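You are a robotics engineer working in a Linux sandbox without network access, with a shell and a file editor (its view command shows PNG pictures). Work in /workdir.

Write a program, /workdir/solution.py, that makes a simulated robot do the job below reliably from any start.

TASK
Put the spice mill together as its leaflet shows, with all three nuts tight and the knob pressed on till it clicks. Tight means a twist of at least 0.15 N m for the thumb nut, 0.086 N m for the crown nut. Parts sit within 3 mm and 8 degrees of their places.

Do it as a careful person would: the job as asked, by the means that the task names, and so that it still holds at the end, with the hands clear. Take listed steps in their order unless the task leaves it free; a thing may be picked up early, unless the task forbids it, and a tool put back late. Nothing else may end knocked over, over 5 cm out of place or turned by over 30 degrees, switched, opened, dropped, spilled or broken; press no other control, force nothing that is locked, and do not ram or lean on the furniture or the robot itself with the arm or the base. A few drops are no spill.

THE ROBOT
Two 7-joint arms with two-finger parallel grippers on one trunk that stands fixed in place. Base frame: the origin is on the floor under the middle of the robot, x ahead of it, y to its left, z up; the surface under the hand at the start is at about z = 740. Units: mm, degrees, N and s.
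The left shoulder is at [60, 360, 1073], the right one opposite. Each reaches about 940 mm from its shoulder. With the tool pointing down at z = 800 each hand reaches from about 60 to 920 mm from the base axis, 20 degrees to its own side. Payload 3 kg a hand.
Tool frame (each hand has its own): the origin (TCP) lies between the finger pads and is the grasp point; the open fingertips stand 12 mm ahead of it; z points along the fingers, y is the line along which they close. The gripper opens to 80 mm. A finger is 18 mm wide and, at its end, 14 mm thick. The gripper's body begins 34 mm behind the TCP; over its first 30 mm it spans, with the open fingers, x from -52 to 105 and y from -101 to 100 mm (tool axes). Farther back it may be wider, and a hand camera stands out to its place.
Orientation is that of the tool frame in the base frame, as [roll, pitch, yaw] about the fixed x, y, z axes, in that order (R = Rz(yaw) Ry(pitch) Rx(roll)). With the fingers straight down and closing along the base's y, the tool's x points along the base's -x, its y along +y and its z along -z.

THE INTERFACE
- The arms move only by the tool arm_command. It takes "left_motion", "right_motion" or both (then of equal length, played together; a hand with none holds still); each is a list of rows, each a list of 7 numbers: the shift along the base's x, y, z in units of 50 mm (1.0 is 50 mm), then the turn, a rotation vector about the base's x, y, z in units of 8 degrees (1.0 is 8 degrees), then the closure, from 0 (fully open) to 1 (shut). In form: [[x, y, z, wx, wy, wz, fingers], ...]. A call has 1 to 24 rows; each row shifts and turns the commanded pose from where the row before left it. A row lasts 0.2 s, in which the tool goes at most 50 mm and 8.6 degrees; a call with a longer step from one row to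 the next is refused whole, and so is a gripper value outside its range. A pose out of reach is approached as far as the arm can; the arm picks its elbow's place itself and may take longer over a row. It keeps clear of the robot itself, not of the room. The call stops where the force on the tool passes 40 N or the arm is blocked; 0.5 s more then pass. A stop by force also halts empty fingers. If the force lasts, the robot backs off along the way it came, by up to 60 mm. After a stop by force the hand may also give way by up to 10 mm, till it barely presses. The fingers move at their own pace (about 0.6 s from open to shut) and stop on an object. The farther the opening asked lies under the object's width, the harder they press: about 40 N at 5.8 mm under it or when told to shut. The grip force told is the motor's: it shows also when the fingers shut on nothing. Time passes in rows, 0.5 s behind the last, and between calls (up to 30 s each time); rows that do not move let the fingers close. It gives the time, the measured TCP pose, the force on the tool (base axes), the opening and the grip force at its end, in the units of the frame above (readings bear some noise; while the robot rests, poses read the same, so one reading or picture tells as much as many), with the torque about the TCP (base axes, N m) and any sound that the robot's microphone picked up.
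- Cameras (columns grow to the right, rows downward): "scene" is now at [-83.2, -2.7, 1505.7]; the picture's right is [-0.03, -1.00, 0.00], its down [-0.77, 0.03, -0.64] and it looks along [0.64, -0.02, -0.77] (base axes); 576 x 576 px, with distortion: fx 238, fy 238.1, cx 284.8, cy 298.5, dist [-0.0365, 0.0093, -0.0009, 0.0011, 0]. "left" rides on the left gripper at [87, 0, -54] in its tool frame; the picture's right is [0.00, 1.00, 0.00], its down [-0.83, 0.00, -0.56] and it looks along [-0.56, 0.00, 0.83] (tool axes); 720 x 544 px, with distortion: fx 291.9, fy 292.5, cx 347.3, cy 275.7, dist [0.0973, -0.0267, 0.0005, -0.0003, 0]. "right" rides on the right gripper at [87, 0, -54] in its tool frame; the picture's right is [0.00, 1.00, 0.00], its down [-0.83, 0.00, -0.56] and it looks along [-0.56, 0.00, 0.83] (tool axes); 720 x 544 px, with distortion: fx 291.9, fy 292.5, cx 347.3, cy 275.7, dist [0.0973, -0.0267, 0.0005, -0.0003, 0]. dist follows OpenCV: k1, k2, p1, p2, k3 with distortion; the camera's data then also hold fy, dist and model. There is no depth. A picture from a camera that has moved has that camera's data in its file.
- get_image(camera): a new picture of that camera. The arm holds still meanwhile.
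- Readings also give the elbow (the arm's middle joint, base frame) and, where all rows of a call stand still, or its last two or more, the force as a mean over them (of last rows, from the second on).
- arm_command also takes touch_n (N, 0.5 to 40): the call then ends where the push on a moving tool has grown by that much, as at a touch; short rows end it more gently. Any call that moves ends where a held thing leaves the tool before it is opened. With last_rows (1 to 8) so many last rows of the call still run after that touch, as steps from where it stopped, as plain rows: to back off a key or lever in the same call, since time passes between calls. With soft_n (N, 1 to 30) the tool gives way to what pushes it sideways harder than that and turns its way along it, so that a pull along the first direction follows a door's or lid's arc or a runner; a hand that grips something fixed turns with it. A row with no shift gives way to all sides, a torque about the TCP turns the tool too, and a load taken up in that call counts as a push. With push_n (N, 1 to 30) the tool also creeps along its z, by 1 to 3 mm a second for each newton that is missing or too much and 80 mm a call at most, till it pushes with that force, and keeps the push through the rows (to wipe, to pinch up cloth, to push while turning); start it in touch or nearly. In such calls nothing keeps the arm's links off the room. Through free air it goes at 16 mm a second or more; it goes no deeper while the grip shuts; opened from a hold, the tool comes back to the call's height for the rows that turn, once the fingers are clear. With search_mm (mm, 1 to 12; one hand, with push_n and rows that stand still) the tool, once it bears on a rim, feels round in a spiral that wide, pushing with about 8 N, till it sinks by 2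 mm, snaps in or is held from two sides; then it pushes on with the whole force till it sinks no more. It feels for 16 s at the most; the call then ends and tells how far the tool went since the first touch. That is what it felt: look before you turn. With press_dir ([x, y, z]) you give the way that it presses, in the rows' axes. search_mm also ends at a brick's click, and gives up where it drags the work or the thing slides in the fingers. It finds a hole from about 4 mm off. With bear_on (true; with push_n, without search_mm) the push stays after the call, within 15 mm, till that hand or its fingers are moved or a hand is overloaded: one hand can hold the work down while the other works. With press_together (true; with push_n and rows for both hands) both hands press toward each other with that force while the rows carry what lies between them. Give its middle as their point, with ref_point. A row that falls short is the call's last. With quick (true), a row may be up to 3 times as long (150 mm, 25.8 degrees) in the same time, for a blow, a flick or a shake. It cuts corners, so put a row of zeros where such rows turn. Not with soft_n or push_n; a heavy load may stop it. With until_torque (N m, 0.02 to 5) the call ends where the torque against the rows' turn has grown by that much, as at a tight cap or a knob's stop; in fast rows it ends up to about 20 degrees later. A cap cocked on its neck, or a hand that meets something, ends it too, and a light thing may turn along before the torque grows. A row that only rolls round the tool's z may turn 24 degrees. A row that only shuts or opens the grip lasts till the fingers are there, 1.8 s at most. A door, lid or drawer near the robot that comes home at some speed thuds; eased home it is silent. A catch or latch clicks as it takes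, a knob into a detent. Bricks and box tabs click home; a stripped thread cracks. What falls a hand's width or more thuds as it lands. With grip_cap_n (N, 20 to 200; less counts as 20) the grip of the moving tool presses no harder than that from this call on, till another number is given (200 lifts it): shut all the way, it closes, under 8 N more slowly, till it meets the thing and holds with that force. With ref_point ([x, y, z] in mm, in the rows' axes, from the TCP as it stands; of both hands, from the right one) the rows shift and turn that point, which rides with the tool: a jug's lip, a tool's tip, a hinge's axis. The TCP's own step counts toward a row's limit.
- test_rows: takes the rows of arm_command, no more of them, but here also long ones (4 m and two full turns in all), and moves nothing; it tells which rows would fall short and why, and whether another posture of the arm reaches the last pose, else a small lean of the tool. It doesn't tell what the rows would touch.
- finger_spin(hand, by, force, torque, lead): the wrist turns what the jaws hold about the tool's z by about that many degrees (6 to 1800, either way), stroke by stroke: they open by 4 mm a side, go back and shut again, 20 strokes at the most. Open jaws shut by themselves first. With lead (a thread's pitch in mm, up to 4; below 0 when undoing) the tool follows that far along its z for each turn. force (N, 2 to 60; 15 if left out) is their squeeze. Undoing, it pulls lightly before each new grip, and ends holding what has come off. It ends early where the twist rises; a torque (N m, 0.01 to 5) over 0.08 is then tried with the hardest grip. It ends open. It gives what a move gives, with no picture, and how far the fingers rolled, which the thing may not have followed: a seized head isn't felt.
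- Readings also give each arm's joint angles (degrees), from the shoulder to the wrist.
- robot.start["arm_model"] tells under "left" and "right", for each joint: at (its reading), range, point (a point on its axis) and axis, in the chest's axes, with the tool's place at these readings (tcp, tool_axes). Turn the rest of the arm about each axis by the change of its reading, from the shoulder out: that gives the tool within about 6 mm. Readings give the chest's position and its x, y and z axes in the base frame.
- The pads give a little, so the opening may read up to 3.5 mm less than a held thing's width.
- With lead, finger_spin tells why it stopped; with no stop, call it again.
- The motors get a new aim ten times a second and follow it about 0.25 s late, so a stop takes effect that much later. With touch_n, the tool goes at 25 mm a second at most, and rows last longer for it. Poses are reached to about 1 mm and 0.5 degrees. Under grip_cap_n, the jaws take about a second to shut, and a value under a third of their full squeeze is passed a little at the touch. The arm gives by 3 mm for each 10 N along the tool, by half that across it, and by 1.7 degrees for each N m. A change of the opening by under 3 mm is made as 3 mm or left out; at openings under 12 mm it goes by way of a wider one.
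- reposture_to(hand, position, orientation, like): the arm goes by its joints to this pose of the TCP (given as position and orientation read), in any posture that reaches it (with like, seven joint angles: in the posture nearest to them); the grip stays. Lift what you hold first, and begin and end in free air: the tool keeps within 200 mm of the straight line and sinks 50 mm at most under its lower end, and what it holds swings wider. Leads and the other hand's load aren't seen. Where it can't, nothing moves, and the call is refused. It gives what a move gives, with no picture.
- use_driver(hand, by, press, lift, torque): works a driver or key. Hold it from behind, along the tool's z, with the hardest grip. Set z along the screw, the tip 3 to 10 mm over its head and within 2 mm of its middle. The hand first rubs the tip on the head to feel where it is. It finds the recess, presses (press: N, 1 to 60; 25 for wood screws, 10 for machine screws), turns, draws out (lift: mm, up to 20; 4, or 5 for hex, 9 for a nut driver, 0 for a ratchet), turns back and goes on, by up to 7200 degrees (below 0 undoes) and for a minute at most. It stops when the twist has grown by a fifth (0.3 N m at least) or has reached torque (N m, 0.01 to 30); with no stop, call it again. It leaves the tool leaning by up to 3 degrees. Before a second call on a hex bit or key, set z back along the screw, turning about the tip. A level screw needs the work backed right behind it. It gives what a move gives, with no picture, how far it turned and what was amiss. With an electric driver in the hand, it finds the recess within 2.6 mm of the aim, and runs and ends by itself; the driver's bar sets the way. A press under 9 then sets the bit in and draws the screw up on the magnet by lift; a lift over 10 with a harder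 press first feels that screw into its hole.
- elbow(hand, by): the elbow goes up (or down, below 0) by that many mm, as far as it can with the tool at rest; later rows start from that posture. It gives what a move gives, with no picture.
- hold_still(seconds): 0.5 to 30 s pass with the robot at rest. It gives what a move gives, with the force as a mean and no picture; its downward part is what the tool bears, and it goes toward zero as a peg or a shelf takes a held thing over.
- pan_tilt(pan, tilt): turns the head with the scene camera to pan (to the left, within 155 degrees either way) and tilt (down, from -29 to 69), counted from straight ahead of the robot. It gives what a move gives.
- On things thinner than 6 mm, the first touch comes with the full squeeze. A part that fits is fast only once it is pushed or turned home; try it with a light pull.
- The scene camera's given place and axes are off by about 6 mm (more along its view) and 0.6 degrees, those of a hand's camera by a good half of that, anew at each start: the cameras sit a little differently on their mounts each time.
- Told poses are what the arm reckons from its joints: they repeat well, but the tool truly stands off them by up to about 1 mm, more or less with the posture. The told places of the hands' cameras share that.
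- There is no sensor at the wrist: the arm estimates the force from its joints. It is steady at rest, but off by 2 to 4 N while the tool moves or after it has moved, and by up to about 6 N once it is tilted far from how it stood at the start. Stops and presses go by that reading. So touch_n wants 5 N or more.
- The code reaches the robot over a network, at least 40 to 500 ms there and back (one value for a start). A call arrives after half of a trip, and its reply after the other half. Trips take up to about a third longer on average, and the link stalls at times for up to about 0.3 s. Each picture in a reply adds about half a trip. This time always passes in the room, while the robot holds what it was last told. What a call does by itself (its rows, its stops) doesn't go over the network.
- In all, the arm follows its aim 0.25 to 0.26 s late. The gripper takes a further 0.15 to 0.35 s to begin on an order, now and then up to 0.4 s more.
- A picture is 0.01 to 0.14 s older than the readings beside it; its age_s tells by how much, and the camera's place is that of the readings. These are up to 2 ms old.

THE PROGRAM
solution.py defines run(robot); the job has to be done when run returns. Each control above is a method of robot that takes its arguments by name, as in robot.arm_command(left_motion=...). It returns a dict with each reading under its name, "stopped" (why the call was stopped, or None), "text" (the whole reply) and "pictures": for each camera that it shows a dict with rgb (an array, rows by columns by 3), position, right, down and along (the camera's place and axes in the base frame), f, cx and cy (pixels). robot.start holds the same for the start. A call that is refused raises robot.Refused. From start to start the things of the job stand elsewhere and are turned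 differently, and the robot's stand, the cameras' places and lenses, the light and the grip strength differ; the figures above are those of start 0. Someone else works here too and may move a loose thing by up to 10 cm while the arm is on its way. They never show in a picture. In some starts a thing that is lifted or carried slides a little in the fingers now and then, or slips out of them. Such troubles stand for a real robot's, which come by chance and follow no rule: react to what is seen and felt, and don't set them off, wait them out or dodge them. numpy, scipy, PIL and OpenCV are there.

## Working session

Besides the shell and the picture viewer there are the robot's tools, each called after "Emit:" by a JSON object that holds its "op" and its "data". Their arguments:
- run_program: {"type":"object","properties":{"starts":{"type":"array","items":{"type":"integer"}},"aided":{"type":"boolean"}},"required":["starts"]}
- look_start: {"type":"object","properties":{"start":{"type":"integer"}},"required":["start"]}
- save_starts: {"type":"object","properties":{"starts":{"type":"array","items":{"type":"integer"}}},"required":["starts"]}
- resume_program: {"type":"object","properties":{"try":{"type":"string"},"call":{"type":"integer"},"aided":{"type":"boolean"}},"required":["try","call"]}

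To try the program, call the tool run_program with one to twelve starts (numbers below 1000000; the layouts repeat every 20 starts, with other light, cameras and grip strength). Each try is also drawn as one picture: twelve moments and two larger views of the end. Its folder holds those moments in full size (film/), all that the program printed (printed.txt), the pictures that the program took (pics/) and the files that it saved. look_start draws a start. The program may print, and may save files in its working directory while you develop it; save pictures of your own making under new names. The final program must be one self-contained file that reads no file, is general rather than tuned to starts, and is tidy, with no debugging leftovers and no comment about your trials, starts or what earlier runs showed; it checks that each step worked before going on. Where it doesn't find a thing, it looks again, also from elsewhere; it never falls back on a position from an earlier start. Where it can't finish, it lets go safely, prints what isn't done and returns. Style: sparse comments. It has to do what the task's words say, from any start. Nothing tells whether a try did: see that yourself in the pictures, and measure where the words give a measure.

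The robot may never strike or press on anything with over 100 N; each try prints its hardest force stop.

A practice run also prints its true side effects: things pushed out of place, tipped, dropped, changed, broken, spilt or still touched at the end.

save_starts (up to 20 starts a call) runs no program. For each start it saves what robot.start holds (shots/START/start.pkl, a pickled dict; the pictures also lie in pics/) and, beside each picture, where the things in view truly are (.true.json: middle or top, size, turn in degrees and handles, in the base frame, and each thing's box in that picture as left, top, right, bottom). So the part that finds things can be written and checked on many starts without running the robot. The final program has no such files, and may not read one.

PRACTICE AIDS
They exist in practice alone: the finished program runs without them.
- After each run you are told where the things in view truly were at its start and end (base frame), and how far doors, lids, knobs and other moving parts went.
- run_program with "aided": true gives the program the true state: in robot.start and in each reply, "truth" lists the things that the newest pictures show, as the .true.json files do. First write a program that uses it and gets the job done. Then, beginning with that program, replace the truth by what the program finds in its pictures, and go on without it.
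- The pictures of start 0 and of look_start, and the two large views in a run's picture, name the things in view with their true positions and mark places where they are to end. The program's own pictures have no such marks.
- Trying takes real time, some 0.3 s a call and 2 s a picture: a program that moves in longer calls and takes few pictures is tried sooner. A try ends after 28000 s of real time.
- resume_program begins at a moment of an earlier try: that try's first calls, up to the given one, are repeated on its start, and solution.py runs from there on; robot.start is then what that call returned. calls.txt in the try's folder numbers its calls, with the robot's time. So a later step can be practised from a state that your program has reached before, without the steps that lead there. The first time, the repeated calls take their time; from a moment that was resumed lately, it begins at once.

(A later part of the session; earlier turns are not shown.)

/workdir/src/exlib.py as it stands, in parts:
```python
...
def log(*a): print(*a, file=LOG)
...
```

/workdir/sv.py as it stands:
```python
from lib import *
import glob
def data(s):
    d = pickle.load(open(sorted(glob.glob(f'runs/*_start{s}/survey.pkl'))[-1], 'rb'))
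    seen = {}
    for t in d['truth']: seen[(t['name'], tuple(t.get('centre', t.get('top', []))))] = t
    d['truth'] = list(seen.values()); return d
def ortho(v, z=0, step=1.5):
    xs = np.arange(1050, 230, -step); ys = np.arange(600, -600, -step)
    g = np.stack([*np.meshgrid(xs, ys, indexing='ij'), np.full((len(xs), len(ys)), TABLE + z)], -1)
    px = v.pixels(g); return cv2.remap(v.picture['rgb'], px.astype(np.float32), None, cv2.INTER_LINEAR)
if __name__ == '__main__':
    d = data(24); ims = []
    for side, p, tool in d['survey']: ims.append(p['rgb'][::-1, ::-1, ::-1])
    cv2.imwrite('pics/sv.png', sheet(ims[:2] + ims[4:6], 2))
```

Emit:
{"op": "run_program", "data": {"starts": [1,2,3,4,5,6,7,8,9,10,11,12], "aided": true}}

```text
start 1: the program crashed; ended at 643 s after 324 calls; force stops 0; side effects: none; picture: runs/028_start1/film.png
truly, at the start (base frame, mm): spice mill box middle [659.0, 31.0, 788.0], turned -90.0 degrees; mill drawer middle [722.0, -292.0, 760.0], turned 179.0 degrees; mill spindle middle [516.0, 177.0, 798.0], turned -80.0 degrees; cone burr middle [418.0, 260.0, 750.0], turned -86.0 degrees; ring burr middle [688.0, 185.0, 748.0], turned -155.0 degrees; brass spacer middle [472.0, -27.0, 750.0], turned -97.0 degrees; mill hopper middle [698.0, 337.0, 761.0], turned -98.0 degrees; nylon washer middle [744.0, -98.0, 742.0], turned 147.0 degrees; copper collar middle [427.0, -102.0, 744.0], turned -162.0 degrees; mill crank middle [559.0, -123.0, 750.0], turned -176.0 degrees; thumb nut middle [538.0, -68.0, 747.0], turned 145.0 degrees; thumb nut middle [686.0, -113.0, 747.0], turned 161.0 degrees; crown nut middle [643.0, -163.0, 749.0], turned 8.0 degrees; crank knob middle [623.0, -283.0, 753.0], turned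 119.0 degrees; spindle block middle [516.0, 177.0, 751.0], turned -80.0 degrees; spice mill leaflet middle [909.0, 40.0, 873.0], turned -90.0 degrees
truly, at the end (base frame, mm): spice mill box middle [627.0, 39.0, 788.0], turned -97.0 degrees; mill drawer middle [593.0, 44.0, 770.0], turned -97.0 degrees; mill spindle middle [627.0, 39.0, 840.0], turned 4.0 degrees; cone burr middle [627.0, 39.0, 817.0], turned -63.0 degrees; ring burr middle [626.0, 39.0, 822.0], turned -54.0 degrees; brass spacer middle [472.0, -27.0, 750.0], turned -97.0 degrees; mill hopper middle [698.0, 337.0, 761.0], turned -98.0 degrees; nylon washer middle [744.0, -98.0, 742.0], turned 147.0 degrees; copper collar middle [427.0, -102.0, 744.0], turned -162.0 degrees; mill crank middle [559.0, -123.0, 750.0], turned -176.0 degrees; thumb nut middle [538.0, -68.0, 747.0], turned 145.0 degrees; thumb nut middle [686.0, -113.0, 747.0], turned 161.0 degrees; crown nut middle [643.0, -163.0, 749.0], turned 8.0 degrees; crank knob middle [623.0, -283.0, 753.0], turned 119.0 degrees; spice mill leaflet middle [909.0, 40.0, 873.0], turned -90.0 degrees; spindle block middle [515.0, 177.0, 751.0], turned -80.0 degrees
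Trouble with the ring burr: the ring does not sit at its place.
Trouble with the ring burr: there is no way to take the ring.
Trouble with the ring burr: the ring is not to be seen.
Trouble with the ring burr: there is no way to take the ring.
Trouble with the ring burr: the right hand was stopped on its way: out of reach.
out of patience

start 2: the program did not end by itself; ended at 64 s after 35 calls; force stops 0; side effects: none; picture: runs/028_start2/film.png
truly, at the start (base frame, mm): spice mill box middle [770.0, 104.0, 788.0], turned -97.0 degrees; mill drawer middle [460.0, -149.0, 760.0], turned 164.0 degrees; mill spindle middle [715.0, 250.0, 798.0], turned -100.0 degrees; cone burr middle [546.0, 205.0, 750.0], turned -93.0 degrees; ring burr middle [590.0, 406.0, 748.0], turned 66.0 degrees; brass spacer middle [533.0, 145.0, 750.0], turned -163.0 degrees; mill hopper middle [803.0, 402.0, 761.0], turned 18.0 degrees; nylon washer middle [710.0, -272.0, 742.0], turned -56.0 degrees; copper collar middle [626.0, 312.0, 744.0], turned -88.0 degrees; mill crank middle [615.0, 107.0, 750.0], turned 29.0 degrees; thumb nut middle [831.0, -58.0, 747.0], turned 19.0 degrees; thumb nut middle [933.0, -273.0, 747.0], turned 103.0 degrees; crown nut middle [746.0, -107.0, 749.0], turned -177.0 degrees; crank knob middle [539.0, -4.0, 753.0], turned 141.0 degrees; spindle block middle [715.0, 250.0, 751.0], turned -100.0 degrees
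truly, at the end (base frame, mm): spice mill box middle [770.0, 104.0, 788.0], turned -97.0 degrees; mill drawer middle [460.0, -149.0, 760.0], turned 164.0 degrees; mill spindle middle [715.0, 250.0, 798.0], turned -100.0 degrees; cone burr middle [546.0, 205.0, 750.0], turned -93.0 degrees; ring burr middle [590.0, 406.0, 748.0], turned 66.0 degrees; brass spacer middle [533.0, 145.0, 750.0], turned -163.0 degrees; mill hopper middle [803.0, 402.0, 761.0], turned 18.0 degrees; nylon washer middle [710.0, -272.0, 742.0], turned -56.0 degrees; copper collar middle [626.0, 312.0, 744.0], turned -88.0 degrees; mill crank middle [615.0, 107.0, 750.0], turned 29.0 degrees; thumb nut middle [831.0, -58.0, 747.0], turned 19.0 degrees; thumb nut middle [933.0, -273.0, 747.0], turned 103.0 degrees; crown nut middle [746.0, -107.0, 749.0], turned -177.0 degrees; crank knob middle [539.0, -4.0, 753.0], turned 141.0 degrees; spindle block middle [715.0, 250.0, 751.0], turned -100.0 degrees; spice mill leaflet middle [1013.0, 45.0, 873.0], turned -90.0 degrees

start 3: the program crashed; ended at 785 s after 386 calls; force stops 0; side effects: none; picture: runs/028_start3/film.png
truly, at the start (base frame, mm): spice mill box middle [694.0, 59.0, 788.0], turned 13.0 degrees; mill drawer middle [578.0, -114.0, 760.0], turned -85.0 degrees; mill spindle middle [566.0, 232.0, 798.0], turned -119.0 degrees; cone burr middle [432.0, 324.0, 750.0], turned 4.0 degrees; ring burr middle [510.0, -25.0, 748.0], turned 25.0 degrees; brass spacer middle [763.0, -89.0, 750.0], turned 10.0 degrees; mill hopper middle [681.0, 306.0, 761.0], turned -134.0 degrees; nylon washer middle [371.0, 174.0, 742.0], turned -121.0 degrees; copper collar middle [339.0, -168.0, 744.0], turned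 -61.0 degrees; mill crank middle [584.0, -208.0, 750.0], turned -15.0 degrees; thumb nut middle [732.0, -224.0, 747.0], turned 164.0 degrees; thumb nut middle [596.0, -347.0, 747.0], turned -59.0 degrees; crown nut middle [378.0, -57.0, 749.0], turned -178.0 degrees; crank knob middle [739.0, -139.0, 753.0], turned 96.0 degrees; spindle block middle [566.0, 232.0, 751.0], turned -119.0 degrees; orange dot key middle [620.0, -415.0, 749.0], turned -90.0 degrees
truly, at the end (base frame, mm): spice mill box middle [645.0, 63.0, 788.0], turned -84.0 degrees; mill drawer middle [610.0, 60.0, 770.0], turned -84.0 degrees; mill spindle middle [645.0, 63.0, 840.0], turned -68.0 degrees; cone burr middle [645.0, 63.0, 817.0], turned -2.0 degrees; ring burr middle [645.0, 64.0, 818.0], turned 96.0 degrees; brass spacer middle [774.0, -163.0, 747.0], turned 27.0 degrees; mill hopper middle [681.0, 306.0, 761.0], turned -134.0 degrees; nylon washer middle [371.0, 174.0, 742.0], turned -121.0 degrees; copper collar middle [339.0, -168.0, 744.0], turned -61.0 degrees; mill crank middle [584.0, -208.0, 750.0], turned -15.0 degrees; thumb nut middle [732.0, -224.0, 747.0], turned 164.0 degrees; thumb nut middle [596.0, -347.0, 747.0], turned -59.0 degrees; crown nut middle [378.0, -57.0, 749.0], turned -178.0 degrees; crank knob middle [739.0, -139.0, 753.0], turned 96.0 degrees; spice mill leaflet middle [909.0, 40.0, 873.0], turned -90.0 degrees; orange dot key middle [620.0, -415.0, 749.0], turned -90.0 degrees
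Trouble with the cone burr: the hand met something at the cone.
Trouble with the spacer: the right hand was stopped on its way: stopped in row 4 (right hand): the held thing left the tool; the commanded pose is now the measured one.
Trouble with the spacer: the spacer is not where it was.
Trouble with the spacer: the spacer is not where it was.
Trouble with the spacer: the spacer is not where it was.
out of patience

start 4: the program did not end by itself; ended at 67 s after 35 calls; force stops 0; side effects: none; picture: runs/028_start4/film.png
truly, at the start (base frame, mm): spice mill box middle [605.0, -40.0, 788.0], turned -3.0 degrees; mill drawer middle [538.0, -225.0, 760.0], turned -114.0 degrees; mill spindle middle [753.0, 69.0, 798.0], turned -92.0 degrees; cone burr middle [535.0, 139.0, 750.0], turned 101.0 degrees; ring burr middle [457.0, 53.0, 748.0], turned -31.0 degrees; brass spacer middle [440.0, 233.0, 750.0], turned -26.0 degrees; mill hopper middle [685.0, 205.0, 761.0], turned -135.0 degrees; nylon washer middle [415.0, -312.0, 742.0], turned 54.0 degrees; copper collar middle [416.0, -176.0, 744.0], turned 126.0 degrees; mill crank middle [676.0, -221.0, 750.0], turned -15.0 degrees; thumb nut middle [654.0, -295.0, 747.0], turned 168.0 degrees; thumb nut middle [655.0, -410.0, 747.0], turned 120.0 degrees; crown nut middle [782.0, -221.0, 749.0], turned -57.0 degrees; crank knob middle [752.0, -311.0, 753.0], turned -74.0 degrees; spindle block middle [753.0, 69.0, 751.0], turned -92.0 degrees
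truly, at the end (base frame, mm): spice mill box middle [605.0, -40.0, 788.0], turned -3.0 degrees; mill drawer middle [538.0, -225.0, 760.0], turned -114.0 degrees; mill spindle middle [753.0, 69.0, 798.0], turned -92.0 degrees; cone burr middle [535.0, 139.0, 750.0], turned 101.0 degrees; ring burr middle [457.0, 53.0, 748.0], turned -31.0 degrees; brass spacer middle [440.0, 233.0, 750.0], turned -26.0 degrees; mill hopper middle [685.0, 205.0, 761.0], turned -135.0 degrees; nylon washer middle [415.0, -312.0, 742.0], turned 54.0 degrees; copper collar middle [416.0, -176.0, 744.0], turned 126.0 degrees; mill crank middle [676.0, -221.0, 750.0], turned -15.0 degrees; thumb nut middle [654.0, -295.0, 747.0], turned 168.0 degrees; thumb nut middle [655.0, -410.0, 747.0], turned 120.0 degrees; crown nut middle [782.0, -221.0, 749.0], turned -57.0 degrees; crank knob middle [752.0, -311.0, 753.0], turned -74.0 degrees; spindle block middle [753.0, 69.0, 751.0], turned -92.0 degrees; spice mill leaflet middle [916.0, -40.0, 873.0], turned -89.0 degrees

start 5: the program did not end by itself; ended at 56 s after 35 calls; force stops 0; side effects: none; picture: runs/028_start5/film.png
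truly, at the start (base frame, mm): spice mill box middle [722.0, -3.0, 788.0], turned 100.0 degrees; mill drawer middle [516.0, -117.0, 760.0], turned -83.0 degrees; mill spindle middle [695.0, 173.0, 798.0], turned -76.0 degrees; cone burr middle [551.0, 62.0, 750.0], turned 91.0 degrees; ring burr middle [437.0, 117.0, 748.0], turned -4.0 degrees; brass spacer middle [596.0, 17.0, 750.0], turned 132.0 degrees; mill hopper middle [731.0, 265.0, 761.0], turned -134.0 degrees; nylon washer middle [505.0, -2.0, 742.0], turned 174.0 degrees; copper collar middle [584.0, 132.0, 744.0], turned 105.0 degrees; mill crank middle [635.0, -265.0, 750.0], turned -153.0 degrees; thumb nut middle [823.0, -214.0, 747.0], turned 93.0 degrees; thumb nut middle [718.0, -311.0, 747.0], turned 101.0 degrees; crown nut middle [688.0, -189.0, 749.0], turned -103.0 degrees; crank knob middle [755.0, -139.0, 753.0], turned 27.0 degrees; spindle block middle [695.0, 173.0, 751.0], turned -76.0 degrees; orange dot key middle [670.0, -465.0, 749.0], turned -90.0 degrees
truly, at the end (base frame, mm): spice mill box middle [722.0, -3.0, 788.0], turned 100.0 degrees; mill drawer middle [516.0, -117.0, 760.0], turned -83.0 degrees; mill spindle middle [695.0, 173.0, 798.0], turned -76.0 degrees; cone burr middle [551.0, 62.0, 750.0], turned 91.0 degrees; ring burr middle [437.0, 117.0, 748.0], turned -4.0 degrees; brass spacer middle [596.0, 17.0, 750.0], turned 132.0 degrees; mill hopper middle [731.0, 265.0, 761.0], turned -134.0 degrees; nylon washer middle [505.0, -2.0, 742.0], turned 174.0 degrees; copper collar middle [584.0, 132.0, 744.0], turned 105.0 degrees; mill crank middle [635.0, -265.0, 750.0], turned -153.0 degrees; thumb nut middle [823.0, -214.0, 747.0], turned 93.0 degrees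; thumb nut middle [718.0, -311.0, 747.0], turned 101.0 degrees; crown nut middle [688.0, -189.0, 749.0], turned -103.0 degrees; crank knob middle [755.0, -139.0, 753.0], turned 27.0 degrees; spindle block middle [695.0, 173.0, 751.0], turned -76.0 degrees; spice mill leaflet middle [958.0, 14.0, 873.0], turned -90.0 degrees

start 6: the program did not end by itself; ended at 61 s after 35 calls; force stops 0; side effects: none; picture: runs/028_start6/film.png
truly, at the start (base frame, mm): spice mill box middle [660.0, -10.0, 788.0], turned -90.0 degrees; mill drawer middle [603.0, -161.0, 760.0], turned 80.0 degrees; mill spindle middle [562.0, 128.0, 798.0], turned -79.0 degrees; cone burr middle [522.0, -43.0, 750.0], turned -34.0 degrees; ring burr middle [464.0, 255.0, 748.0], turned 35.0 degrees; brass spacer middle [445.0, 17.0, 750.0], turned 50.0 degrees; mill hopper middle [651.0, 300.0, 761.0], turned -156.0 degrees; nylon washer middle [464.0, 188.0, 742.0], turned 117.0 degrees; copper collar middle [423.0, -41.0, 744.0], turned 162.0 degrees; mill crank middle [745.0, -198.0, 750.0], turned -177.0 degrees; thumb nut middle [443.0, -253.0, 747.0], turned -130.0 degrees; thumb nut middle [479.0, -127.0, 747.0], turned -107.0 degrees; crown nut middle [516.0, -396.0, 749.0], turned -170.0 degrees; crank knob middle [757.0, -142.0, 753.0], turned -133.0 degrees; spindle block middle [562.0, 128.0, 751.0], turned -79.0 degrees; orange dot key middle [620.0, -465.0, 749.0], turned -90.0 degrees
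truly, at the end (base frame, mm): spice mill box middle [660.0, -10.0, 788.0], turned -90.0 degrees; mill drawer middle [603.0, -161.0, 760.0], turned 80.0 degrees; mill spindle middle [562.0, 128.0, 798.0], turned -79.0 degrees; cone burr middle [522.0, -43.0, 750.0], turned -34.0 degrees; ring burr middle [464.0, 255.0, 748.0], turned 35.0 degrees; brass spacer middle [445.0, 17.0, 750.0], turned 50.0 degrees; mill hopper middle [651.0, 300.0, 761.0], turned -156.0 degrees; nylon washer middle [464.0, 188.0, 742.0], turned 117.0 degrees; copper collar middle [423.0, -41.0, 744.0], turned 162.0 degrees; mill crank middle [745.0, -198.0, 750.0], turned -177.0 degrees; thumb nut middle [443.0, -253.0, 747.0], turned -130.0 degrees; thumb nut middle [479.0, -127.0, 747.0], turned -107.0 degrees; crown nut middle [516.0, -396.0, 749.0], turned -170.0 degrees; crank knob middle [757.0, -142.0, 753.0], turned -133.0 degrees; spindle block middle [562.0, 128.0, 751.0], turned -79.0 degrees; spice mill leaflet middle [909.0, -10.0, 873.0], turned -90.0 degrees

start 7: the program crashed; ended at 1604 s after 850 calls; force stops 2, the hardest at 40 N; side effects: sm crown is still touched; picture: runs/028_start7/film.png
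truly, at the start (base frame, mm): spice mill box middle [688.0, -5.0, 788.0], turned -177.0 degrees; mill drawer middle [472.0, -122.0, 760.0], turned 31.0 degrees; mill spindle middle [746.0, 183.0, 798.0], turned -109.0 degrees; cone burr middle [452.0, 9.0, 750.0], turned 62.0 degrees; ring burr middle [535.0, 319.0, 748.0], turned -100.0 degrees; brass spacer middle [424.0, 105.0, 750.0], turned 73.0 degrees; mill hopper middle [685.0, 305.0, 761.0], turned -135.0 degrees; nylon washer middle [545.0, 211.0, 742.0], turned 50.0 degrees; copper collar middle [362.0, 150.0, 744.0], turned 158.0 degrees; mill crank middle [647.0, -169.0, 750.0], turned -80.0 degrees; thumb nut middle [487.0, 77.0, 747.0], turned -81.0 degrees; thumb nut middle [624.0, -358.0, 747.0], turned 67.0 degrees; crown nut middle [720.0, -182.0, 749.0], turned -179.0 degrees; crank knob middle [575.0, -230.0, 753.0], turned 154.0 degrees; spindle block middle [746.0, 183.0, 751.0], turned -109.0 degrees; orange dot key middle [620.0, -415.0, 749.0], turned -90.0 degrees
truly, at the end (base frame, mm): spice mill box middle [680.0, -6.0, 788.0], turned -83.0 degrees; mill drawer middle [645.0, -11.0, 770.0], turned -83.0 degrees; mill spindle middle [680.0, -6.0, 840.0], turned -79.0 degrees; cone burr middle [680.0, -6.0, 817.0], turned 109.0 degrees; ring burr middle [680.0, -6.0, 818.0], turned -83.0 degrees; brass spacer middle [680.0, -6.0, 837.0], turned 95.0 degrees; mill hopper middle [680.0, -5.0, 839.0], turned -83.0 degrees; copper collar middle [680.0, -5.0, 869.0], turned 176.0 degrees; mill crank middle [688.0, -41.0, 880.0], turned -79.0 degrees; thumb nut middle [730.0, 59.0, 829.0], turned 178.0 degrees; thumb nut middle [629.0, -71.0, 829.0], turned 54.0 degrees; crown nut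 middle [681.0, -5.0, 897.0], turned 121.0 degrees; crank knob middle [575.0, -230.0, 753.0], turned 154.0 degrees; spindle block middle [746.0, 183.0, 751.0], turned -109.0 degrees; spice mill leaflet middle [907.0, 85.0, 873.0], turned -90.0 degrees; orange dot key middle [620.0, -415.0, 749.0], turned -90.0 degrees
Trouble with the drawer: the box did not slide.
Trouble with the drawer: the box did not slide.
Trouble with the drawer: the cone did not come down level.
Trouble with the hopper: the hopper could not be lifted.
Trouble with the crown nut: the crown nut does not go down.
out of patience

start 8: the program crashed; ended at 1373 s after 758 calls; force stops 0; side effects: none; picture: runs/028_start8/film.png
truly, at the start (base frame, mm): spice mill box middle [697.0, 17.0, 788.0], turned -92.0 degrees; mill drawer middle [418.0, -91.0, 760.0], turned -93.0 degrees; mill spindle middle [692.0, 217.0, 798.0], turned -63.0 degrees; cone burr middle [425.0, 174.0, 750.0], turned -168.0 degrees; ring burr middle [523.0, -24.0, 748.0], turned -90.0 degrees; brass spacer middle [593.0, -127.0, 750.0], turned -128.0 degrees; mill hopper middle [683.0, 313.0, 761.0], turned -137.0 degrees; nylon washer middle [537.0, 344.0, 742.0], turned 104.0 degrees; copper collar middle [546.0, -248.0, 744.0], turned -118.0 degrees; mill crank middle [714.0, -121.0, 750.0], turned 35.0 degrees; thumb nut middle [863.0, -250.0, 747.0], turned -71.0 degrees; thumb nut middle [651.0, -234.0, 747.0], turned -178.0 degrees; crown nut middle [629.0, -189.0, 749.0], turned -70.0 degrees; crank knob middle [498.0, 84.0, 753.0], turned 73.0 degrees; spindle block middle [692.0, 217.0, 751.0], turned -63.0 degrees; orange dot key middle [620.0, -415.0, 749.0], turned -90.0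 degrees
truly, at the end (base frame, mm): spice mill box middle [650.0, 66.0, 788.0], turned -87.0 degrees; mill drawer middle [616.0, 63.0, 770.0], turned -87.0 degrees; mill spindle middle [650.0, 66.0, 840.0], turned 17.0 degrees; cone burr middle [650.0, 66.0, 817.0], turned -142.0 degrees; ring burr middle [650.0, 66.0, 818.0], turned -87.0 degrees; brass spacer middle [651.0, 66.0, 837.0], turned -152.0 degrees; mill hopper middle [650.0, 66.0, 839.0], turned -87.0 degrees; nylon washer middle [537.0, 344.0, 742.0], turned 104.0 degrees; copper collar middle [546.0, -248.0, 744.0], turned -118.0 degrees; mill crank middle [714.0, -121.0, 750.0], turned 35.0 degrees; thumb nut middle [863.0, -250.0, 747.0], turned -71.0 degrees; thumb nut middle [596.0, 4.0, 829.0], turned 149.0 degrees; crown nut middle [629.0, -189.0, 749.0], turned -70.0 degrees; crank knob middle [482.0, 238.0, 753.0], turned -60.0 degrees; spindle block middle [692.0, 217.0, 751.0], turned -63.0 degrees; spice mill leaflet middle [909.0, 40.0, 873.0], turned -90.0 degrees
Trouble with the drawer: the drawer does not go in.
Trouble with the drawer: the drawer did not come down level.
Trouble with the drawer: the drawer does not go in.
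Trouble with the drawer: the drawer did not come down level.
Trouble with the second thumb nut: the thumb nut is not to be seen.
out of patience

start 9: the program did not end by itself; ended at 53 s after 35 calls; force stops 0; side effects: none; picture: runs/028_start9/film.png
truly, at the start (base frame, mm): spice mill box middle [710.0, 40.0, 788.0], turned -90.0 degrees; mill drawer middle [807.0, -291.0, 760.0], turned -73.0 degrees; mill spindle middle [747.0, 215.0, 798.0], turned -102.0 degrees; cone burr middle [531.0, 192.0, 750.0], turned -89.0 degrees; ring burr middle [556.0, 76.0, 748.0], turned -173.0 degrees; brass spacer middle [560.0, 272.0, 750.0], turned 136.0 degrees; mill hopper middle [740.0, 306.0, 761.0], turned -133.0 degrees; nylon washer middle [576.0, -53.0, 742.0], turned -126.0 degrees; copper collar middle [633.0, -126.0, 744.0], turned 32.0 degrees; mill crank middle [646.0, -333.0, 750.0], turned -72.0 degrees; thumb nut middle [525.0, -153.0, 747.0], turned 99.0 degrees; thumb nut middle [757.0, -88.0, 747.0], turned -20.0 degrees; crown nut middle [463.0, -13.0, 749.0], turned -79.0 degrees; crank knob middle [516.0, -228.0, 753.0], turned -115.0 degrees; spindle block middle [747.0, 215.0, 751.0], turned -102.0 degrees; orange dot key middle [670.0, -415.0, 749.0], turned -90.0 degrees
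truly, at the end (base frame, mm): spice mill box middle [710.0, 40.0, 788.0], turned -90.0 degrees; mill drawer middle [807.0, -291.0, 760.0], turned -73.0 degrees; mill spindle middle [747.0, 215.0, 798.0], turned -102.0 degrees; cone burr middle [531.0, 192.0, 750.0], turned -89.0 degrees; ring burr middle [556.0, 76.0, 748.0], turned -173.0 degrees; brass spacer middle [560.0, 272.0, 750.0], turned 136.0 degrees; mill hopper middle [740.0, 306.0, 761.0], turned -133.0 degrees; nylon washer middle [576.0, -53.0, 742.0], turned -126.0 degrees; copper collar middle [633.0, -126.0, 744.0], turned 32.0 degrees; mill crank middle [646.0, -333.0, 750.0], turned -72.0 degrees; thumb nut middle [525.0, -153.0, 747.0], turned 99.0 degrees; thumb nut middle [757.0, -88.0, 747.0], turned -20.0 degrees; crown nut middle [463.0, -13.0, 749.0], turned -79.0 degrees; crank knob middle [516.0, -228.0, 753.0], turned -115.0 degrees; spindle block middle [747.0, 215.0, 751.0], turned -102.0 degrees; spice mill leaflet middle [963.0, 90.0, 873.0], turned -89.0 degrees

start 10: the program did not end by itself; ended at 54 s after 35 calls; force stops 0; side effects: none; picture: runs/028_start10/film.png
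truly, at the start (base frame, mm): spice mill box middle [597.0, 36.0, 788.0], turned 179.0 degrees; mill drawer middle [567.0, -219.0, 760.0], turned -149.0 degrees; mill spindle middle [741.0, 195.0, 798.0], turned -77.0 degrees; cone burr middle [446.0, 150.0, 750.0], turned 64.0 degrees; ring burr middle [436.0, 310.0, 748.0], turned 82.0 degrees; brass spacer middle [545.0, 372.0, 750.0], turned -157.0 degrees; mill hopper middle [685.0, 305.0, 761.0], turned -135.0 degrees; nylon washer middle [727.0, -43.0, 742.0], turned -80.0 degrees; copper collar middle [504.0, 247.0, 744.0], turned 142.0 degrees; mill crank middle [392.0, 52.0, 750.0], turned 103.0 degrees; thumb nut middle [374.0, -191.0, 747.0], turned -161.0 degrees; thumb nut middle [387.0, -91.0, 747.0], turned -153.0 degrees; crown nut middle [347.0, -242.0, 749.0], turned 154.0 degrees; crank knob middle [634.0, -361.0, 753.0], turned 145.0 degrees; spindle block middle [741.0, 195.0, 751.0], turned -77.0 degrees; orange dot key middle [620.0, -415.0, 749.0], turned -90.0 degrees
truly, at the end (base frame, mm): spice mill box middle [597.0, 36.0, 788.0], turned 179.0 degrees; mill drawer middle [567.0, -219.0, 760.0], turned -149.0 degrees; mill spindle middle [741.0, 195.0, 798.0], turned -77.0 degrees; cone burr middle [446.0, 150.0, 750.0], turned 64.0 degrees; ring burr middle [436.0, 310.0, 748.0], turned 82.0 degrees; brass spacer middle [545.0, 372.0, 750.0], turned -157.0 degrees; mill hopper middle [685.0, 305.0, 761.0], turned -135.0 degrees; nylon washer middle [727.0, -43.0, 742.0], turned -80.0 degrees; copper collar middle [504.0, 247.0, 744.0], turned 142.0 degrees; mill crank middle [392.0, 52.0, 750.0], turned 103.0 degrees; thumb nut middle [374.0, -191.0, 747.0], turned -161.0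 degrees; thumb nut middle [387.0, -91.0, 747.0], turned -153.0 degrees; crown nut middle [347.0, -242.0, 749.0], turned 154.0 degrees; crank knob middle [634.0, -361.0, 753.0], turned 145.0 degrees; spindle block middle [741.0, 195.0, 751.0], turned -77.0 degrees; orange dot key middle [620.0, -415.0, 749.0], turned -90.0 degrees

start 11: the program did not end by itself; ended at 53 s after 35 calls; force stops 0; side effects: none; picture: runs/028_start11/film.png
truly, at the start (base frame, mm): spice mill box middle [702.0, 35.0, 788.0], turned -177.0 degrees; mill drawer middle [501.0, -37.0, 760.0], turned -178.0 degrees; mill spindle middle [729.0, 197.0, 798.0], turned -56.0 degrees; cone burr middle [502.0, 263.0, 750.0], turned -153.0 degrees; ring burr middle [370.0, 91.0, 748.0], turned -3.0 degrees; brass spacer middle [460.0, -170.0, 750.0], turned 5.0 degrees; mill hopper middle [685.0, 315.0, 761.0], turned -136.0 degrees; nylon washer middle [564.0, -41.0, 742.0], turned 93.0 degrees; copper collar middle [460.0, 162.0, 744.0], turned 77.0 degrees; mill crank middle [681.0, -243.0, 750.0], turned 70.0 degrees; thumb nut middle [536.0, 115.0, 747.0], turned -158.0 degrees; thumb nut middle [457.0, -253.0, 747.0], turned 66.0 degrees; crown nut middle [658.0, -143.0, 749.0], turned 159.0 degrees; crank knob middle [762.0, -97.0, 753.0], turned -20.0 degrees; spindle block middle [729.0, 197.0, 751.0], turned -56.0 degrees; orange dot key middle [620.0, -415.0, 749.0], turned -90.0 degrees
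truly, at the end (base frame, mm): spice mill box middle [702.0, 35.0, 788.0], turned -177.0 degrees; mill drawer middle [501.0, -37.0, 760.0], turned -178.0 degrees; mill spindle middle [729.0, 197.0, 798.0], turned -56.0 degrees; cone burr middle [502.0, 263.0, 750.0], turned -153.0 degrees; ring burr middle [370.0, 91.0, 748.0], turned -3.0 degrees; brass spacer middle [460.0, -170.0, 750.0], turned 5.0 degrees; mill hopper middle [685.0, 315.0, 761.0], turned -136.0 degrees; nylon washer middle [564.0, -41.0, 742.0], turned 93.0 degrees; copper collar middle [460.0, 162.0, 744.0], turned 77.0 degrees; mill crank middle [681.0, -243.0, 750.0], turned 70.0 degrees; thumb nut middle [536.0, 115.0, 747.0], turned -158.0 degrees; thumb nut middle [457.0, -253.0, 747.0], turned 66.0 degrees; crown nut middle [658.0, -143.0, 749.0], turned 159.0 degrees; crank knob middle [762.0, -97.0, 753.0], turned -20.0 degrees; spindle block middle [729.0, 197.0, 751.0], turned -56.0 degrees; spice mill leaflet middle [915.0, -47.0, 873.0], turned -91.0 degrees

start 12: the program crashed; ended at 802 s after 374 calls; force stops 0; side effects: sm drawer is still touched; picture: runs/028_start12/film.png
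truly, at the start (base frame, mm): spice mill box middle [638.0, -107.0, 788.0], turned 89.0 degrees; mill drawer middle [473.0, 43.0, 760.0], turned 90.0 degrees; mill spindle middle [624.0, 114.0, 798.0], turned -87.0 degrees; cone burr middle [451.0, -200.0, 750.0], turned -64.0 degrees; ring burr middle [461.0, 160.0, 748.0], turned -129.0 degrees; brass spacer middle [592.0, 8.0, 750.0], turned 58.0 degrees; mill hopper middle [685.0, 205.0, 761.0], turned -135.0 degrees; nylon washer middle [536.0, 167.0, 742.0], turned -137.0 degrees; copper collar middle [559.0, -416.0, 744.0], turned -32.0 degrees; mill crank middle [683.0, -315.0, 750.0], turned -105.0 degrees; thumb nut middle [384.0, -39.0, 747.0], turned 108.0 degrees; thumb nut middle [586.0, -262.0, 747.0], turned -26.0 degrees; crown nut middle [623.0, -340.0, 749.0], turned -49.0 degrees; crank knob middle [780.0, -390.0, 753.0], turned -126.0 degrees; spindle block middle [624.0, 114.0, 751.0], turned -87.0 degrees; orange dot key middle [620.0, -515.0, 749.0], turned -90.0 degrees
truly, at the end (base frame, mm): spice mill box middle [637.0, -124.0, 788.0], turned -93.0 degrees; mill drawer middle [486.0, -115.0, 809.0], turned -93.0 degrees; cone burr middle [451.0, -200.0, 750.0], turned -64.0 degrees; ring burr middle [461.0, 160.0, 748.0], turned -129.0 degrees; brass spacer middle [592.0, 8.0, 750.0], turned 58.0 degrees; mill hopper middle [685.0, 205.0, 761.0], turned -135.0 degrees; nylon washer middle [536.0, 167.0, 742.0], turned -137.0 degrees; copper collar middle [559.0, -416.0, 744.0], turned -32.0 degrees; mill crank middle [683.0, -315.0, 750.0], turned -105.0 degrees; thumb nut middle [384.0, -39.0, 747.0], turned 108.0 degrees; thumb nut middle [586.0, -262.0, 747.0], turned -26.0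 degrees; crown nut middle [623.0, -340.0, 749.0], turned -49.0 degrees; crank knob middle [780.0, -390.0, 753.0], turned -126.0 degrees; spindle block middle [624.0, 114.0, 751.0], turned -87.0 degrees; orange dot key middle [620.0, -515.0, 749.0], turned -90.0 degrees; sharp key middle [645.0, -562.0, 754.0], turned -90.0 degrees
Trouble with the drawer: the box is not where it was.
Trouble with the drawer: the drawer is not where it was.
Trouble with the drawer: the box is not where it was.
Trouble with the drawer: the drawer did not come down level.
Trouble with the drawer: the drawer does not go in.
out of patience
```

```bash
cd /workdir; free -m; cat /sys/fs/cgroup/memory.max /sys/fs/cgroup/memory.peak /sys/fs/cgroup/memory.events 2>/dev/null; for s in 2 4 9; do tail -n 2 runs/028_start$s/log.txt | cut -c1-150; cat runs/028_start$s/printed.txt; done; cat sv8.py
```

```text
               total        used        free      shared  buff/cache   available
Mem:            3984         336        3611          13         261        3648
Swap:              0           0           0
#1 c35 spotted spacer [532.75 145.85 -0.83 yaw -0.00 tilt 0.00] d=[-1.25  1.85 -0.83] r=[-0.  0. -0.] s=0.67 ERR [-0.2  0.9 -0.8] true yaw -163.0 tilt
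#1 c35 spotted crown nut [745.75 -108.15 -0.67 yaw 0.00 tilt 0.00] d=[-0.25 -0.15 -0.67] r=[-0. -0.  0.] s=0.82 ERR [-0.2 -1.2 -0.2] true yaw -177.0 t
#1 c35 spotted drawer [506.05 -211.61 -0.34 yaw -114.20 tilt 0.00] d=[ 0.05  2.39 -0.34] r=[ 0.    0.   -3.32] s=0.87 ERR [ 0.4 -1.2 -0.6] true yaw -1
#1 c35 spotted washer [414.41 -312.34 -0.40 yaw -0.00 tilt 0.00] d=[ 0.41 -0.34 -0.4 ] r=[-0. -0. -0.] s=1.00 ERR [-0.6 -0.3  0.1] true yaw 54.0 tilt 
#1 c35 spotted crown nut [463.28 -13.25 0.39 yaw -0.00 tilt 0.00] d=[1.28 0.75 0.39] r=[ 0.  0. -0.] s=0.70 ERR [ 0.3 -0.3  0.9] true yaw -79.0 tilt 0
#1 c35 spotted knob [513.57 -244.87 14.34 yaw 78.29 tilt 90.00] d=[0.83 1.3  1.34] r=[-0.    0.    6.88] s=0.81 ERR [ 0.9 -0.2  1.3] true yaw -115.0 t
from sv import *
import sys, types
class R:
    start=pickle.load(open('shots/1/start.pkl','rb')); Refused=Exception
def mk(arm,p,tool):
    v=View(p,types.SimpleNamespace(pose=tool,width=80,mount=arm.mount)); v.arm=arm; return v
def bench(s,verbose=True):
    d=data(s); T=truths(d['truth']); b=Assembly(R); A={a.side:a for a in b.arms}; log=[]
    Bench.note=lambda self,tag,thing,views,pose,support,was=None: log.append((thing.name,pose,support)) if tag=='spotted' else None
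    b.overview=lambda:[mk(A[sd],p,t) for sd,p,t in d['survey']]
    b.box_views=lambda:[mk(A[sd],p,t) for sd,p,t in d['calib']]
    t0=time.time(); b.survey(); out=[]
    for t in b.things:
        q=min((p for n,p in T if n==t.name),key=lambda p:apart(p,t.pose))
        per=360 if t.name in('box','knob') else t.shape.period
        ye=wrap((bearing(t.pose[:3,2])-bearing(q[:3,2])) if t.name=='knob' else yaw_of(t.pose)-yaw_of(q),per) if per else 0
        sup=[x[2] for x in log if x[1] is t.pose]
        out.append(f'{t.name[:4]}{"!!!" if apart(q,t.pose)>4 or abs(ye)>6 else ""} {apart(q,t.pose):.0f}/{ye:.0f}/{sup[0]*100 if sup else 0:.0f}')
    h=b.fixtures[0].shape.heights; r=np.argwhere(h>40); lf=[t['centre'] for t in d['truth'] if t['name']=='spice mill leaflet'][0]
    if verbose: print(s,len(b.things),len(log),f'{time.time()-t0:.0f}s',' '.join(out),flush=True)
    pickle.dump(([(t.name,t.pose) for t in b.things],b.fixtures[0].shape.__dict__),open(f'pics/bench{s}.pkl','wb'))
    return b
if __name__=='__main__':
    for s in map(int,sys.argv[1:]): bench(s)
```

```bash
cd /workdir && cat > lg.sh <<'E'
#!/bin/bash
# lg.sh RUN PATTERN [grep options]
r=$1; p=$2; shift; shift
grep -v -E "spotted|stroke|state \|" runs/$r/log.txt | sed -E 's/ r=\[[^]]*\]//; s/tilt 0.0[01]//; s/  +/ /g; s/; the commanded pose is now the measured one//; s/\(the readings are from after the stop\)//; s/stopped in row ([0-9]+) \([a-z]+ hand\): the force on the tool changed by as muc/TOUCH/; s/ \| t=[0-9.]+//' | grep -E "$@" "$p" | cut -c1-${W:-165}
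E
chmod +x lg.sh; for s in 1 3 7 8 12; do echo "--- $s"; ./lg.sh 028_start$s "EVENT|TROUBLE|dragged|started|SLID|carry|tight \[|search"; done
```

```text
--- 1
 c44 dragged 4 left p=[578.4 49.4 82.1] F=[ 1.3 -0.8 -0.6] w=52.9 
 c82 drawer started True 0.1 0.87 right p=[485.6 57.8 37.6] F=[-2.5 -0.4 -1.2] w=58.0 
!!! TROUBLE confirm:1516 < stack:1522 < <lambda>:1803 < work:1825 the ring does not sit at its place
!!! TROUBLE fetch:1284 < bring:1469 < stack:1520 < <lambda>:1803 < work:1825 there is no way to take the ring
!!! TROUBLE loose:677 < stack:1520 < <lambda>:1803 < work:1825 the ring is not to be seen
!!! TROUBLE fetch:1284 < bring:1469 < stack:1520 < <lambda>:1803 < work:1825 there is no way to take the ring
!!! TROUBLE travel:742 < box_views:974 < survey:948 < work:1823 the right hand was stopped on its way: out of reach
--- 3
 c45 dragged 14 left p=[694. 64.4 83.6] F=[ 2.1 -2.1 1.8] w=56.1 
 c61 dragged 2 left p=[595.1 60.7 82.6] F=[-2.8 -1.1 1.6] w=53.0 
 c97 drawer started True 0.2 0.94 right p=[502.6 47.3 36. ] F=[-1.5 0.2 0.6] w=58.0 
 c147 search 0.3 left p=[648.2 65.1 124.1] F=[-3.9 -1.8 10.1] w=8.7 ['the left tool went since the first touch: [1.4, 1.7, -0.5]']
!!! TROUBLE pick:1165 < fetch:1282 < bring:1469 < stack:1520 < <lambda>:1802 < work:1825 the hand met something at the cone
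 c267 EVENT stopped in row 4 (right hand): the held thing left the tool ['heard: thud']
!!! TROUBLE travel:742 < two_looks:1135 < look_at_mill:1461 < bring:1471 < stack:1520 < <lambda>:1804 < work:1825 the right hand was stopped on its way: stopped in r
!!! TROUBLE pick:1157 < fetch:1282 < bring:1469 < stack:1520 < <lambda>:1804 < work:1825 the spacer is not where it was
!!! TROUBLE pick:1157 < fetch:1282 < bring:1469 < stack:1520 < <lambda>:1804 < work:1825 the spacer is not where it was
!!! TROUBLE pick:1157 < fetch:1282 < bring:1469 < stack:1520 < <lambda>:1804 < work:1825 the spacer is not where it was
--- 7
 c46 dragged 14 right p=[726. -6.7 83.4] F=[1. 1.2 0.6] w=54.7 
 c62 EVENT stopped in row 4 (right hand): the force on the tool passed its limit at 40 N  ['stops so far: 1, the hardest at 40 N']
 c62 dragged 3 right p=[628. -14.2 82.9] F=[-1. 0.7 0.8] w=52.8 stopped in row 4 (right hand): the force on the tool passed its limit 
!!! TROUBLE drag_box:1430 < place_box:1310 < insert_drawer:1609 < work:1825 the box did not slide
 c109 EVENT stopped in row 2 (right hand): the force on the tool passed its limit at 40 N  ['stops so far: 2, the hardest at 40 N']
 c109 dragged 2 right p=[633.6 1.5 82.7] F=[-1.4 -1.2 0.1] w=52.8 stopped in row 2 (right hand): the force on the tool passed its limit 
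!!! TROUBLE drag_box:1430 < place_box:1310 < insert_drawer:1609 < work:1825 the box did not slide
 c157 dragged 3 left p=[633.5 -12.8 82.8] F=[ 0.1 -0.2 -0.8] w=54.0 
 c164 carry cone to [379.7 40. ] pitch 0 left p=[552.2 36.8 179.6] F=[ 0.3 -1.2 -0.3] w=39.9 
!!! TROUBLE put_down:1202 < carry:1256 < place_box:1315 < insert_drawer:1609 < work:1825 the cone did not come down level
 c251 drawer started True 0.2 0.82 right p=[542.1 -23.2 38.6] F=[-2. -0.1 -1.1] w=58.1 
 c410 EVENT stopped in row 3 (left hand): the held thing left the tool ['stops so far: 2, the hardest at 40 N']
!!! TROUBLE pick:1173 < fetch:1282 < bring:1469 < stack:1520 < <lambda>:1805 < work:1825 the hopper could not be lifted
 c507 EVENT stopped in row 3 (right hand): it sank and bears again, or is held from two sides ['the right tool went since the first touch: [0.9, 1.0, -0.1]', 'stops 
 c507 search 0.6 right p=[632.9 -69.1 106.4] F=[-0.9 0. 1.2] w=22.4 stopped in row 3 (right hand): it sank and bears again, or is held fro ['the right tool went sinc
 c600 tight [0.41 0.41 0.58 0.53 0.58 0.26 0.34 0.13] right p=[632.2 -69.1 99.8] F=[-3. 0.6 1.7] w=23.9 
 c720 tight [0.2 0.36 0.36 0.44 0.53 0.51 0.56 0.37] left p=[731.9 59.9 98.6] F=[-5.2 -1.1 1.5] w=23.6 
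 c801 SLID right p=[680. -23.2 196.2] F=[-0.1 0.3 -1.1] w=17.5 
 c804 search 7.3 right p=[681. -20.8 152.3] F=[-0.2 -2.6 4.1] w=17.5 ['the right tool went since the first touch: [0.5, -0.2, -0.7]']
 c806 EVENT stopped in row 3 (right hand): it sank and bears again, or is held from two sides ['the right tool went since the first touch: [-0.4, 0.0, -6.6]', 'stops
 c806 search 0.5 right p=[680.7 -20.8 145.4] F=[-1.9 -0.1 3. ] w=17.5 stopped in row 3 (right hand): it sank and bears again, or is held fro ['the right tool went si
 c836 SLID right p=[681.3 -3.6 198.4] F=[-0.1 0.8 -0.1] w=21.3 
 c844 search 3.8 right p=[681.7 -5. 162.5] F=[0.8 5.8 5.1] w=20.5 ['the right tool went since the first touch: [-0.3, -1.1, -0.4]']
 c846 search 3.3 right p=[678.9 -4.6 162. ] F=[-3.2 -0.1 6.9] w=20.5 ['the right tool went since the first touch: [-3.0, -0.1, -0.3]']
 c848 search 3.1 right p=[680. -4.7 161.8] F=[-8. -2.1 7.4] w=20.5 ['the right tool went since the first touch: [0.4, 0.4, -0.2]']
 c850 search 2.8 right p=[679. -5.5 161.5] F=[-2.9 -0.1 6.5] w=20.5 ['the right tool went since the first touch: [-1.4, -0.8, -0.3]']
!!! TROUBLE sink:1494 < set_crown_nut:1717 < work:1825 the crown nut does not go down
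--- 8
 c45 dragged 5 right p=[610.9 45.6 82.2] F=[ 2.9 -6.3 0.4] w=52.8 
 c62 dragged 3 left p=[599.3 53. 82.1] F=[ 1.2 -5.8 -1.2] w=53.2 
 c69 carry knob to [494.72 248.5 ] pitch 0 left p=[520.1 97.5 178.9] F=[-0.1 -0.6 1.2] w=39.8 
 c104 SLID right p=[487.7 46.2 210. ] F=[-0.8 -1.3 -1.4] w=58.0 
 c115 drawer started False 3.2 0.93 right p=[492.5 47.3 36.5] F=[ 0. -0.5 -1.7] w=58.0 TOUCH 
 c121 SLID right p=[490.7 46.5 209.8] F=[ 0.3 -2. -1.7] w=58.0 
 c129 drawer started False 7.2 0.91 right p=[496.5 47.1 36.3] F=[-2. 0.4 -1.4] w=58.0 TOUCH 
 c146 drawer started False 0.1 0.89 right p=[502.9 46.7 33. ] F=[-0.1 -0.3 -1.1] w=58.0 TOUCH 
 c152 SLID right p=[500.1 46.1 207.3] F=[ 0.5 0.1 -1. ] w=58.0 
 c163 drawer started False 0.8 0.89 right p=[506.4 45.8 35.2] F=[ 1.3 2.4 -0.2] w=58.0 TOUCH 
 c169 SLID right p=[510.5 47.3 205. ] F=[ 0.6 -1.8 0.6] w=58.0 
 c180 drawer started False 0.7 0.89 right p=[509.8 49.6 43.2] F=[-3. -1.3 2.6] w=58.0 TOUCH 
 c186 SLID right p=[512.3 47.5 201.4] F=[ 0.5 -1.3 -0.3] w=58.0 
 c197 drawer started False 1.5 0.87 right p=[515.6 49.4 46.5] F=[-6.7 -1.3 3.2] w=58.0 TOUCH 
!!! TROUBLE insert_drawer:1624 < work:1825 the drawer does not go in
 c202 SLID right p=[411.1 -90.2 62. ] F=[ 0. -1.6 -1.8] w=58.0 
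!!! TROUBLE put_down:1202 < recover:1796 < work:1822 the drawer did not come down level
 c267 drawer started False 5.4 0.89 right p=[512.7 45.5 36.6] F=[ 1.6 -0.5 -1. ] w=58.0 TOUCH 
 c282 drawer started False 2.7 0.89 right p=[514.8 45.4 39.4] F=[0.2 0.6 0.6] w=58.0 TOUCH 
 c299 drawer started False 2.3 0.90 right p=[519.3 44.8 35.8] F=[ 0.5 0.2 -1.4] w=58.0 TOUCH 
 c305 SLID right p=[514.6 44.5 210.9] F=[-0.5 -0.8 -1.4] w=58.0 
 c316 drawer started False 8.3 0.93 right p=[525.2 43.9 36. ] F=[ 0.8 0.6 -0.6] w=58.0 TOUCH 
 c322 SLID right p=[525.3 44.8 209.6] F=[-1.5 0.2 -4. ] w=58.0 
 c333 drawer started False 5.7 0.94 right p=[529.4 48.6 36.2] F=[-1.3 -0.8 -1.4] w=58.0 TOUCH 
 c347 drawer started False 4.3 0.94 right p=[535.3 46. 37.3] F=[ 1.1 0.4 -1.3] w=58.0 TOUCH 
!!! TROUBLE insert_drawer:1624 < work:1825 the drawer does not go in
!!! TROUBLE put_down:1202 < recover:1796 < work:1822 the drawer did not come down level
 c401 dragged 6 left p=[594.9 62. 82.1] F=[ 4.6 -3.6 -1.1] w=52.8 
 c439 drawer started False 0.8 0.93 right p=[489.9 54.1 37.4] F=[-0.3 1.1 -0.2] w=58.0 TOUCH 
 c456 drawer started False 6.3 0.94 right p=[494.4 56.3 39.3] F=[ 0.1 1. -0.5] w=58.0 TOUCH 
 c473 drawer started True 0.4 0.95 right p=[508.8 57.1 35.4] F=[-0.5 0.4 -1.3] w=58.0 
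 c751 tight [0.19 0.23 0.12 0.07 0.39 0.22 0.07 0.02 0.38 0.37 0.3 ] right p=[595.9 4.4 98.6] F=[-1.5 -0.2 -1.2] w=24.0 
!!! TROUBLE loose:677 < set_thumb_nut:1676 < work:1825 the thumb nut is not to be seen
--- 12
 c46 dragged 25 right p=[ 597.8 -167. 82.6] F=[ 3.5 -1.3 -0.3] w=62.0 
!!! TROUBLE find_box:1017 < drag_box:1435 < place_box:1310 < insert_drawer:1609 < work:1825 the box is not where it was
 c97 dragged 3 right p=[ 547.4 -113. 82.9] F=[-1.6 -1.6 0. ] w=54.4 
 c113 dragged 2 right p=[ 544.2 -116.6 84.1] F=[-0.3 2.6 1.2] w=53.6 
!!! TROUBLE pick:1157 < fetch:1282 < insert_drawer:1612 < work:1825 the drawer is not where it was
 c187 drawer started False 5.2 0.75 left p=[ 442.2 -108.6 39.2] F=[0.7 0.3 0.1] w=58.0 TOUCHh 
 c203 drawer started False 7.7 0.75 left p=[ 450.8 -110.7 39.2] F=[ 0. 1.1 -0.5] w=58.0 TOUCHh 
 c216 drawer started False 5.7 0.75 left p=[ 455.6 -110.4 37.9] F=[-0.9 2.1 0. ] w=58.0 TOUCHh 
!!! TROUBLE find_box:1017 < look_at_mill:1462 < insert_drawer:1615 < work:1825 the box is not where it was
!!! TROUBLE put_down:1202 < recover:1796 < work:1822 the drawer did not come down level
 c291 drawer started False 4.8 0.74 left p=[ 461.9 -112.1 39.7] F=[-1. 0.6 -0.2] w=58.0 TOUCHh 
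 c308 drawer started False 1.7 0.73 left p=[ 464.4 -112.2 40.5] F=[-0.5 -0.8 0.1] w=58.0 TOUCHh 
 c325 drawer started False 5.3 0.72 left p=[ 468.5 -113. 38.1] F=[1. 0.5 0.1] w=58.0 TOUCHh 
 c342 drawer started False 4.1 0.73 left p=[ 472.1 -114.7 39.9] F=[ 0.3 -0.1 -0.8] w=58.0 TOUCHh 
 c359 drawer started False 1.8 0.72 left p=[ 474.5 -114.1 40.2] F=[-0.6 0.2 1. ] w=58.0 TOUCHh 
 c372 drawer started False 7.0 0.73 left p=[ 482.1 -115.3 42.5] F=[-0.8 0.7 -0.8] w=58.0 TOUCHh 
!!! TROUBLE insert_drawer:1624 < work:1825 the drawer does not go in
```

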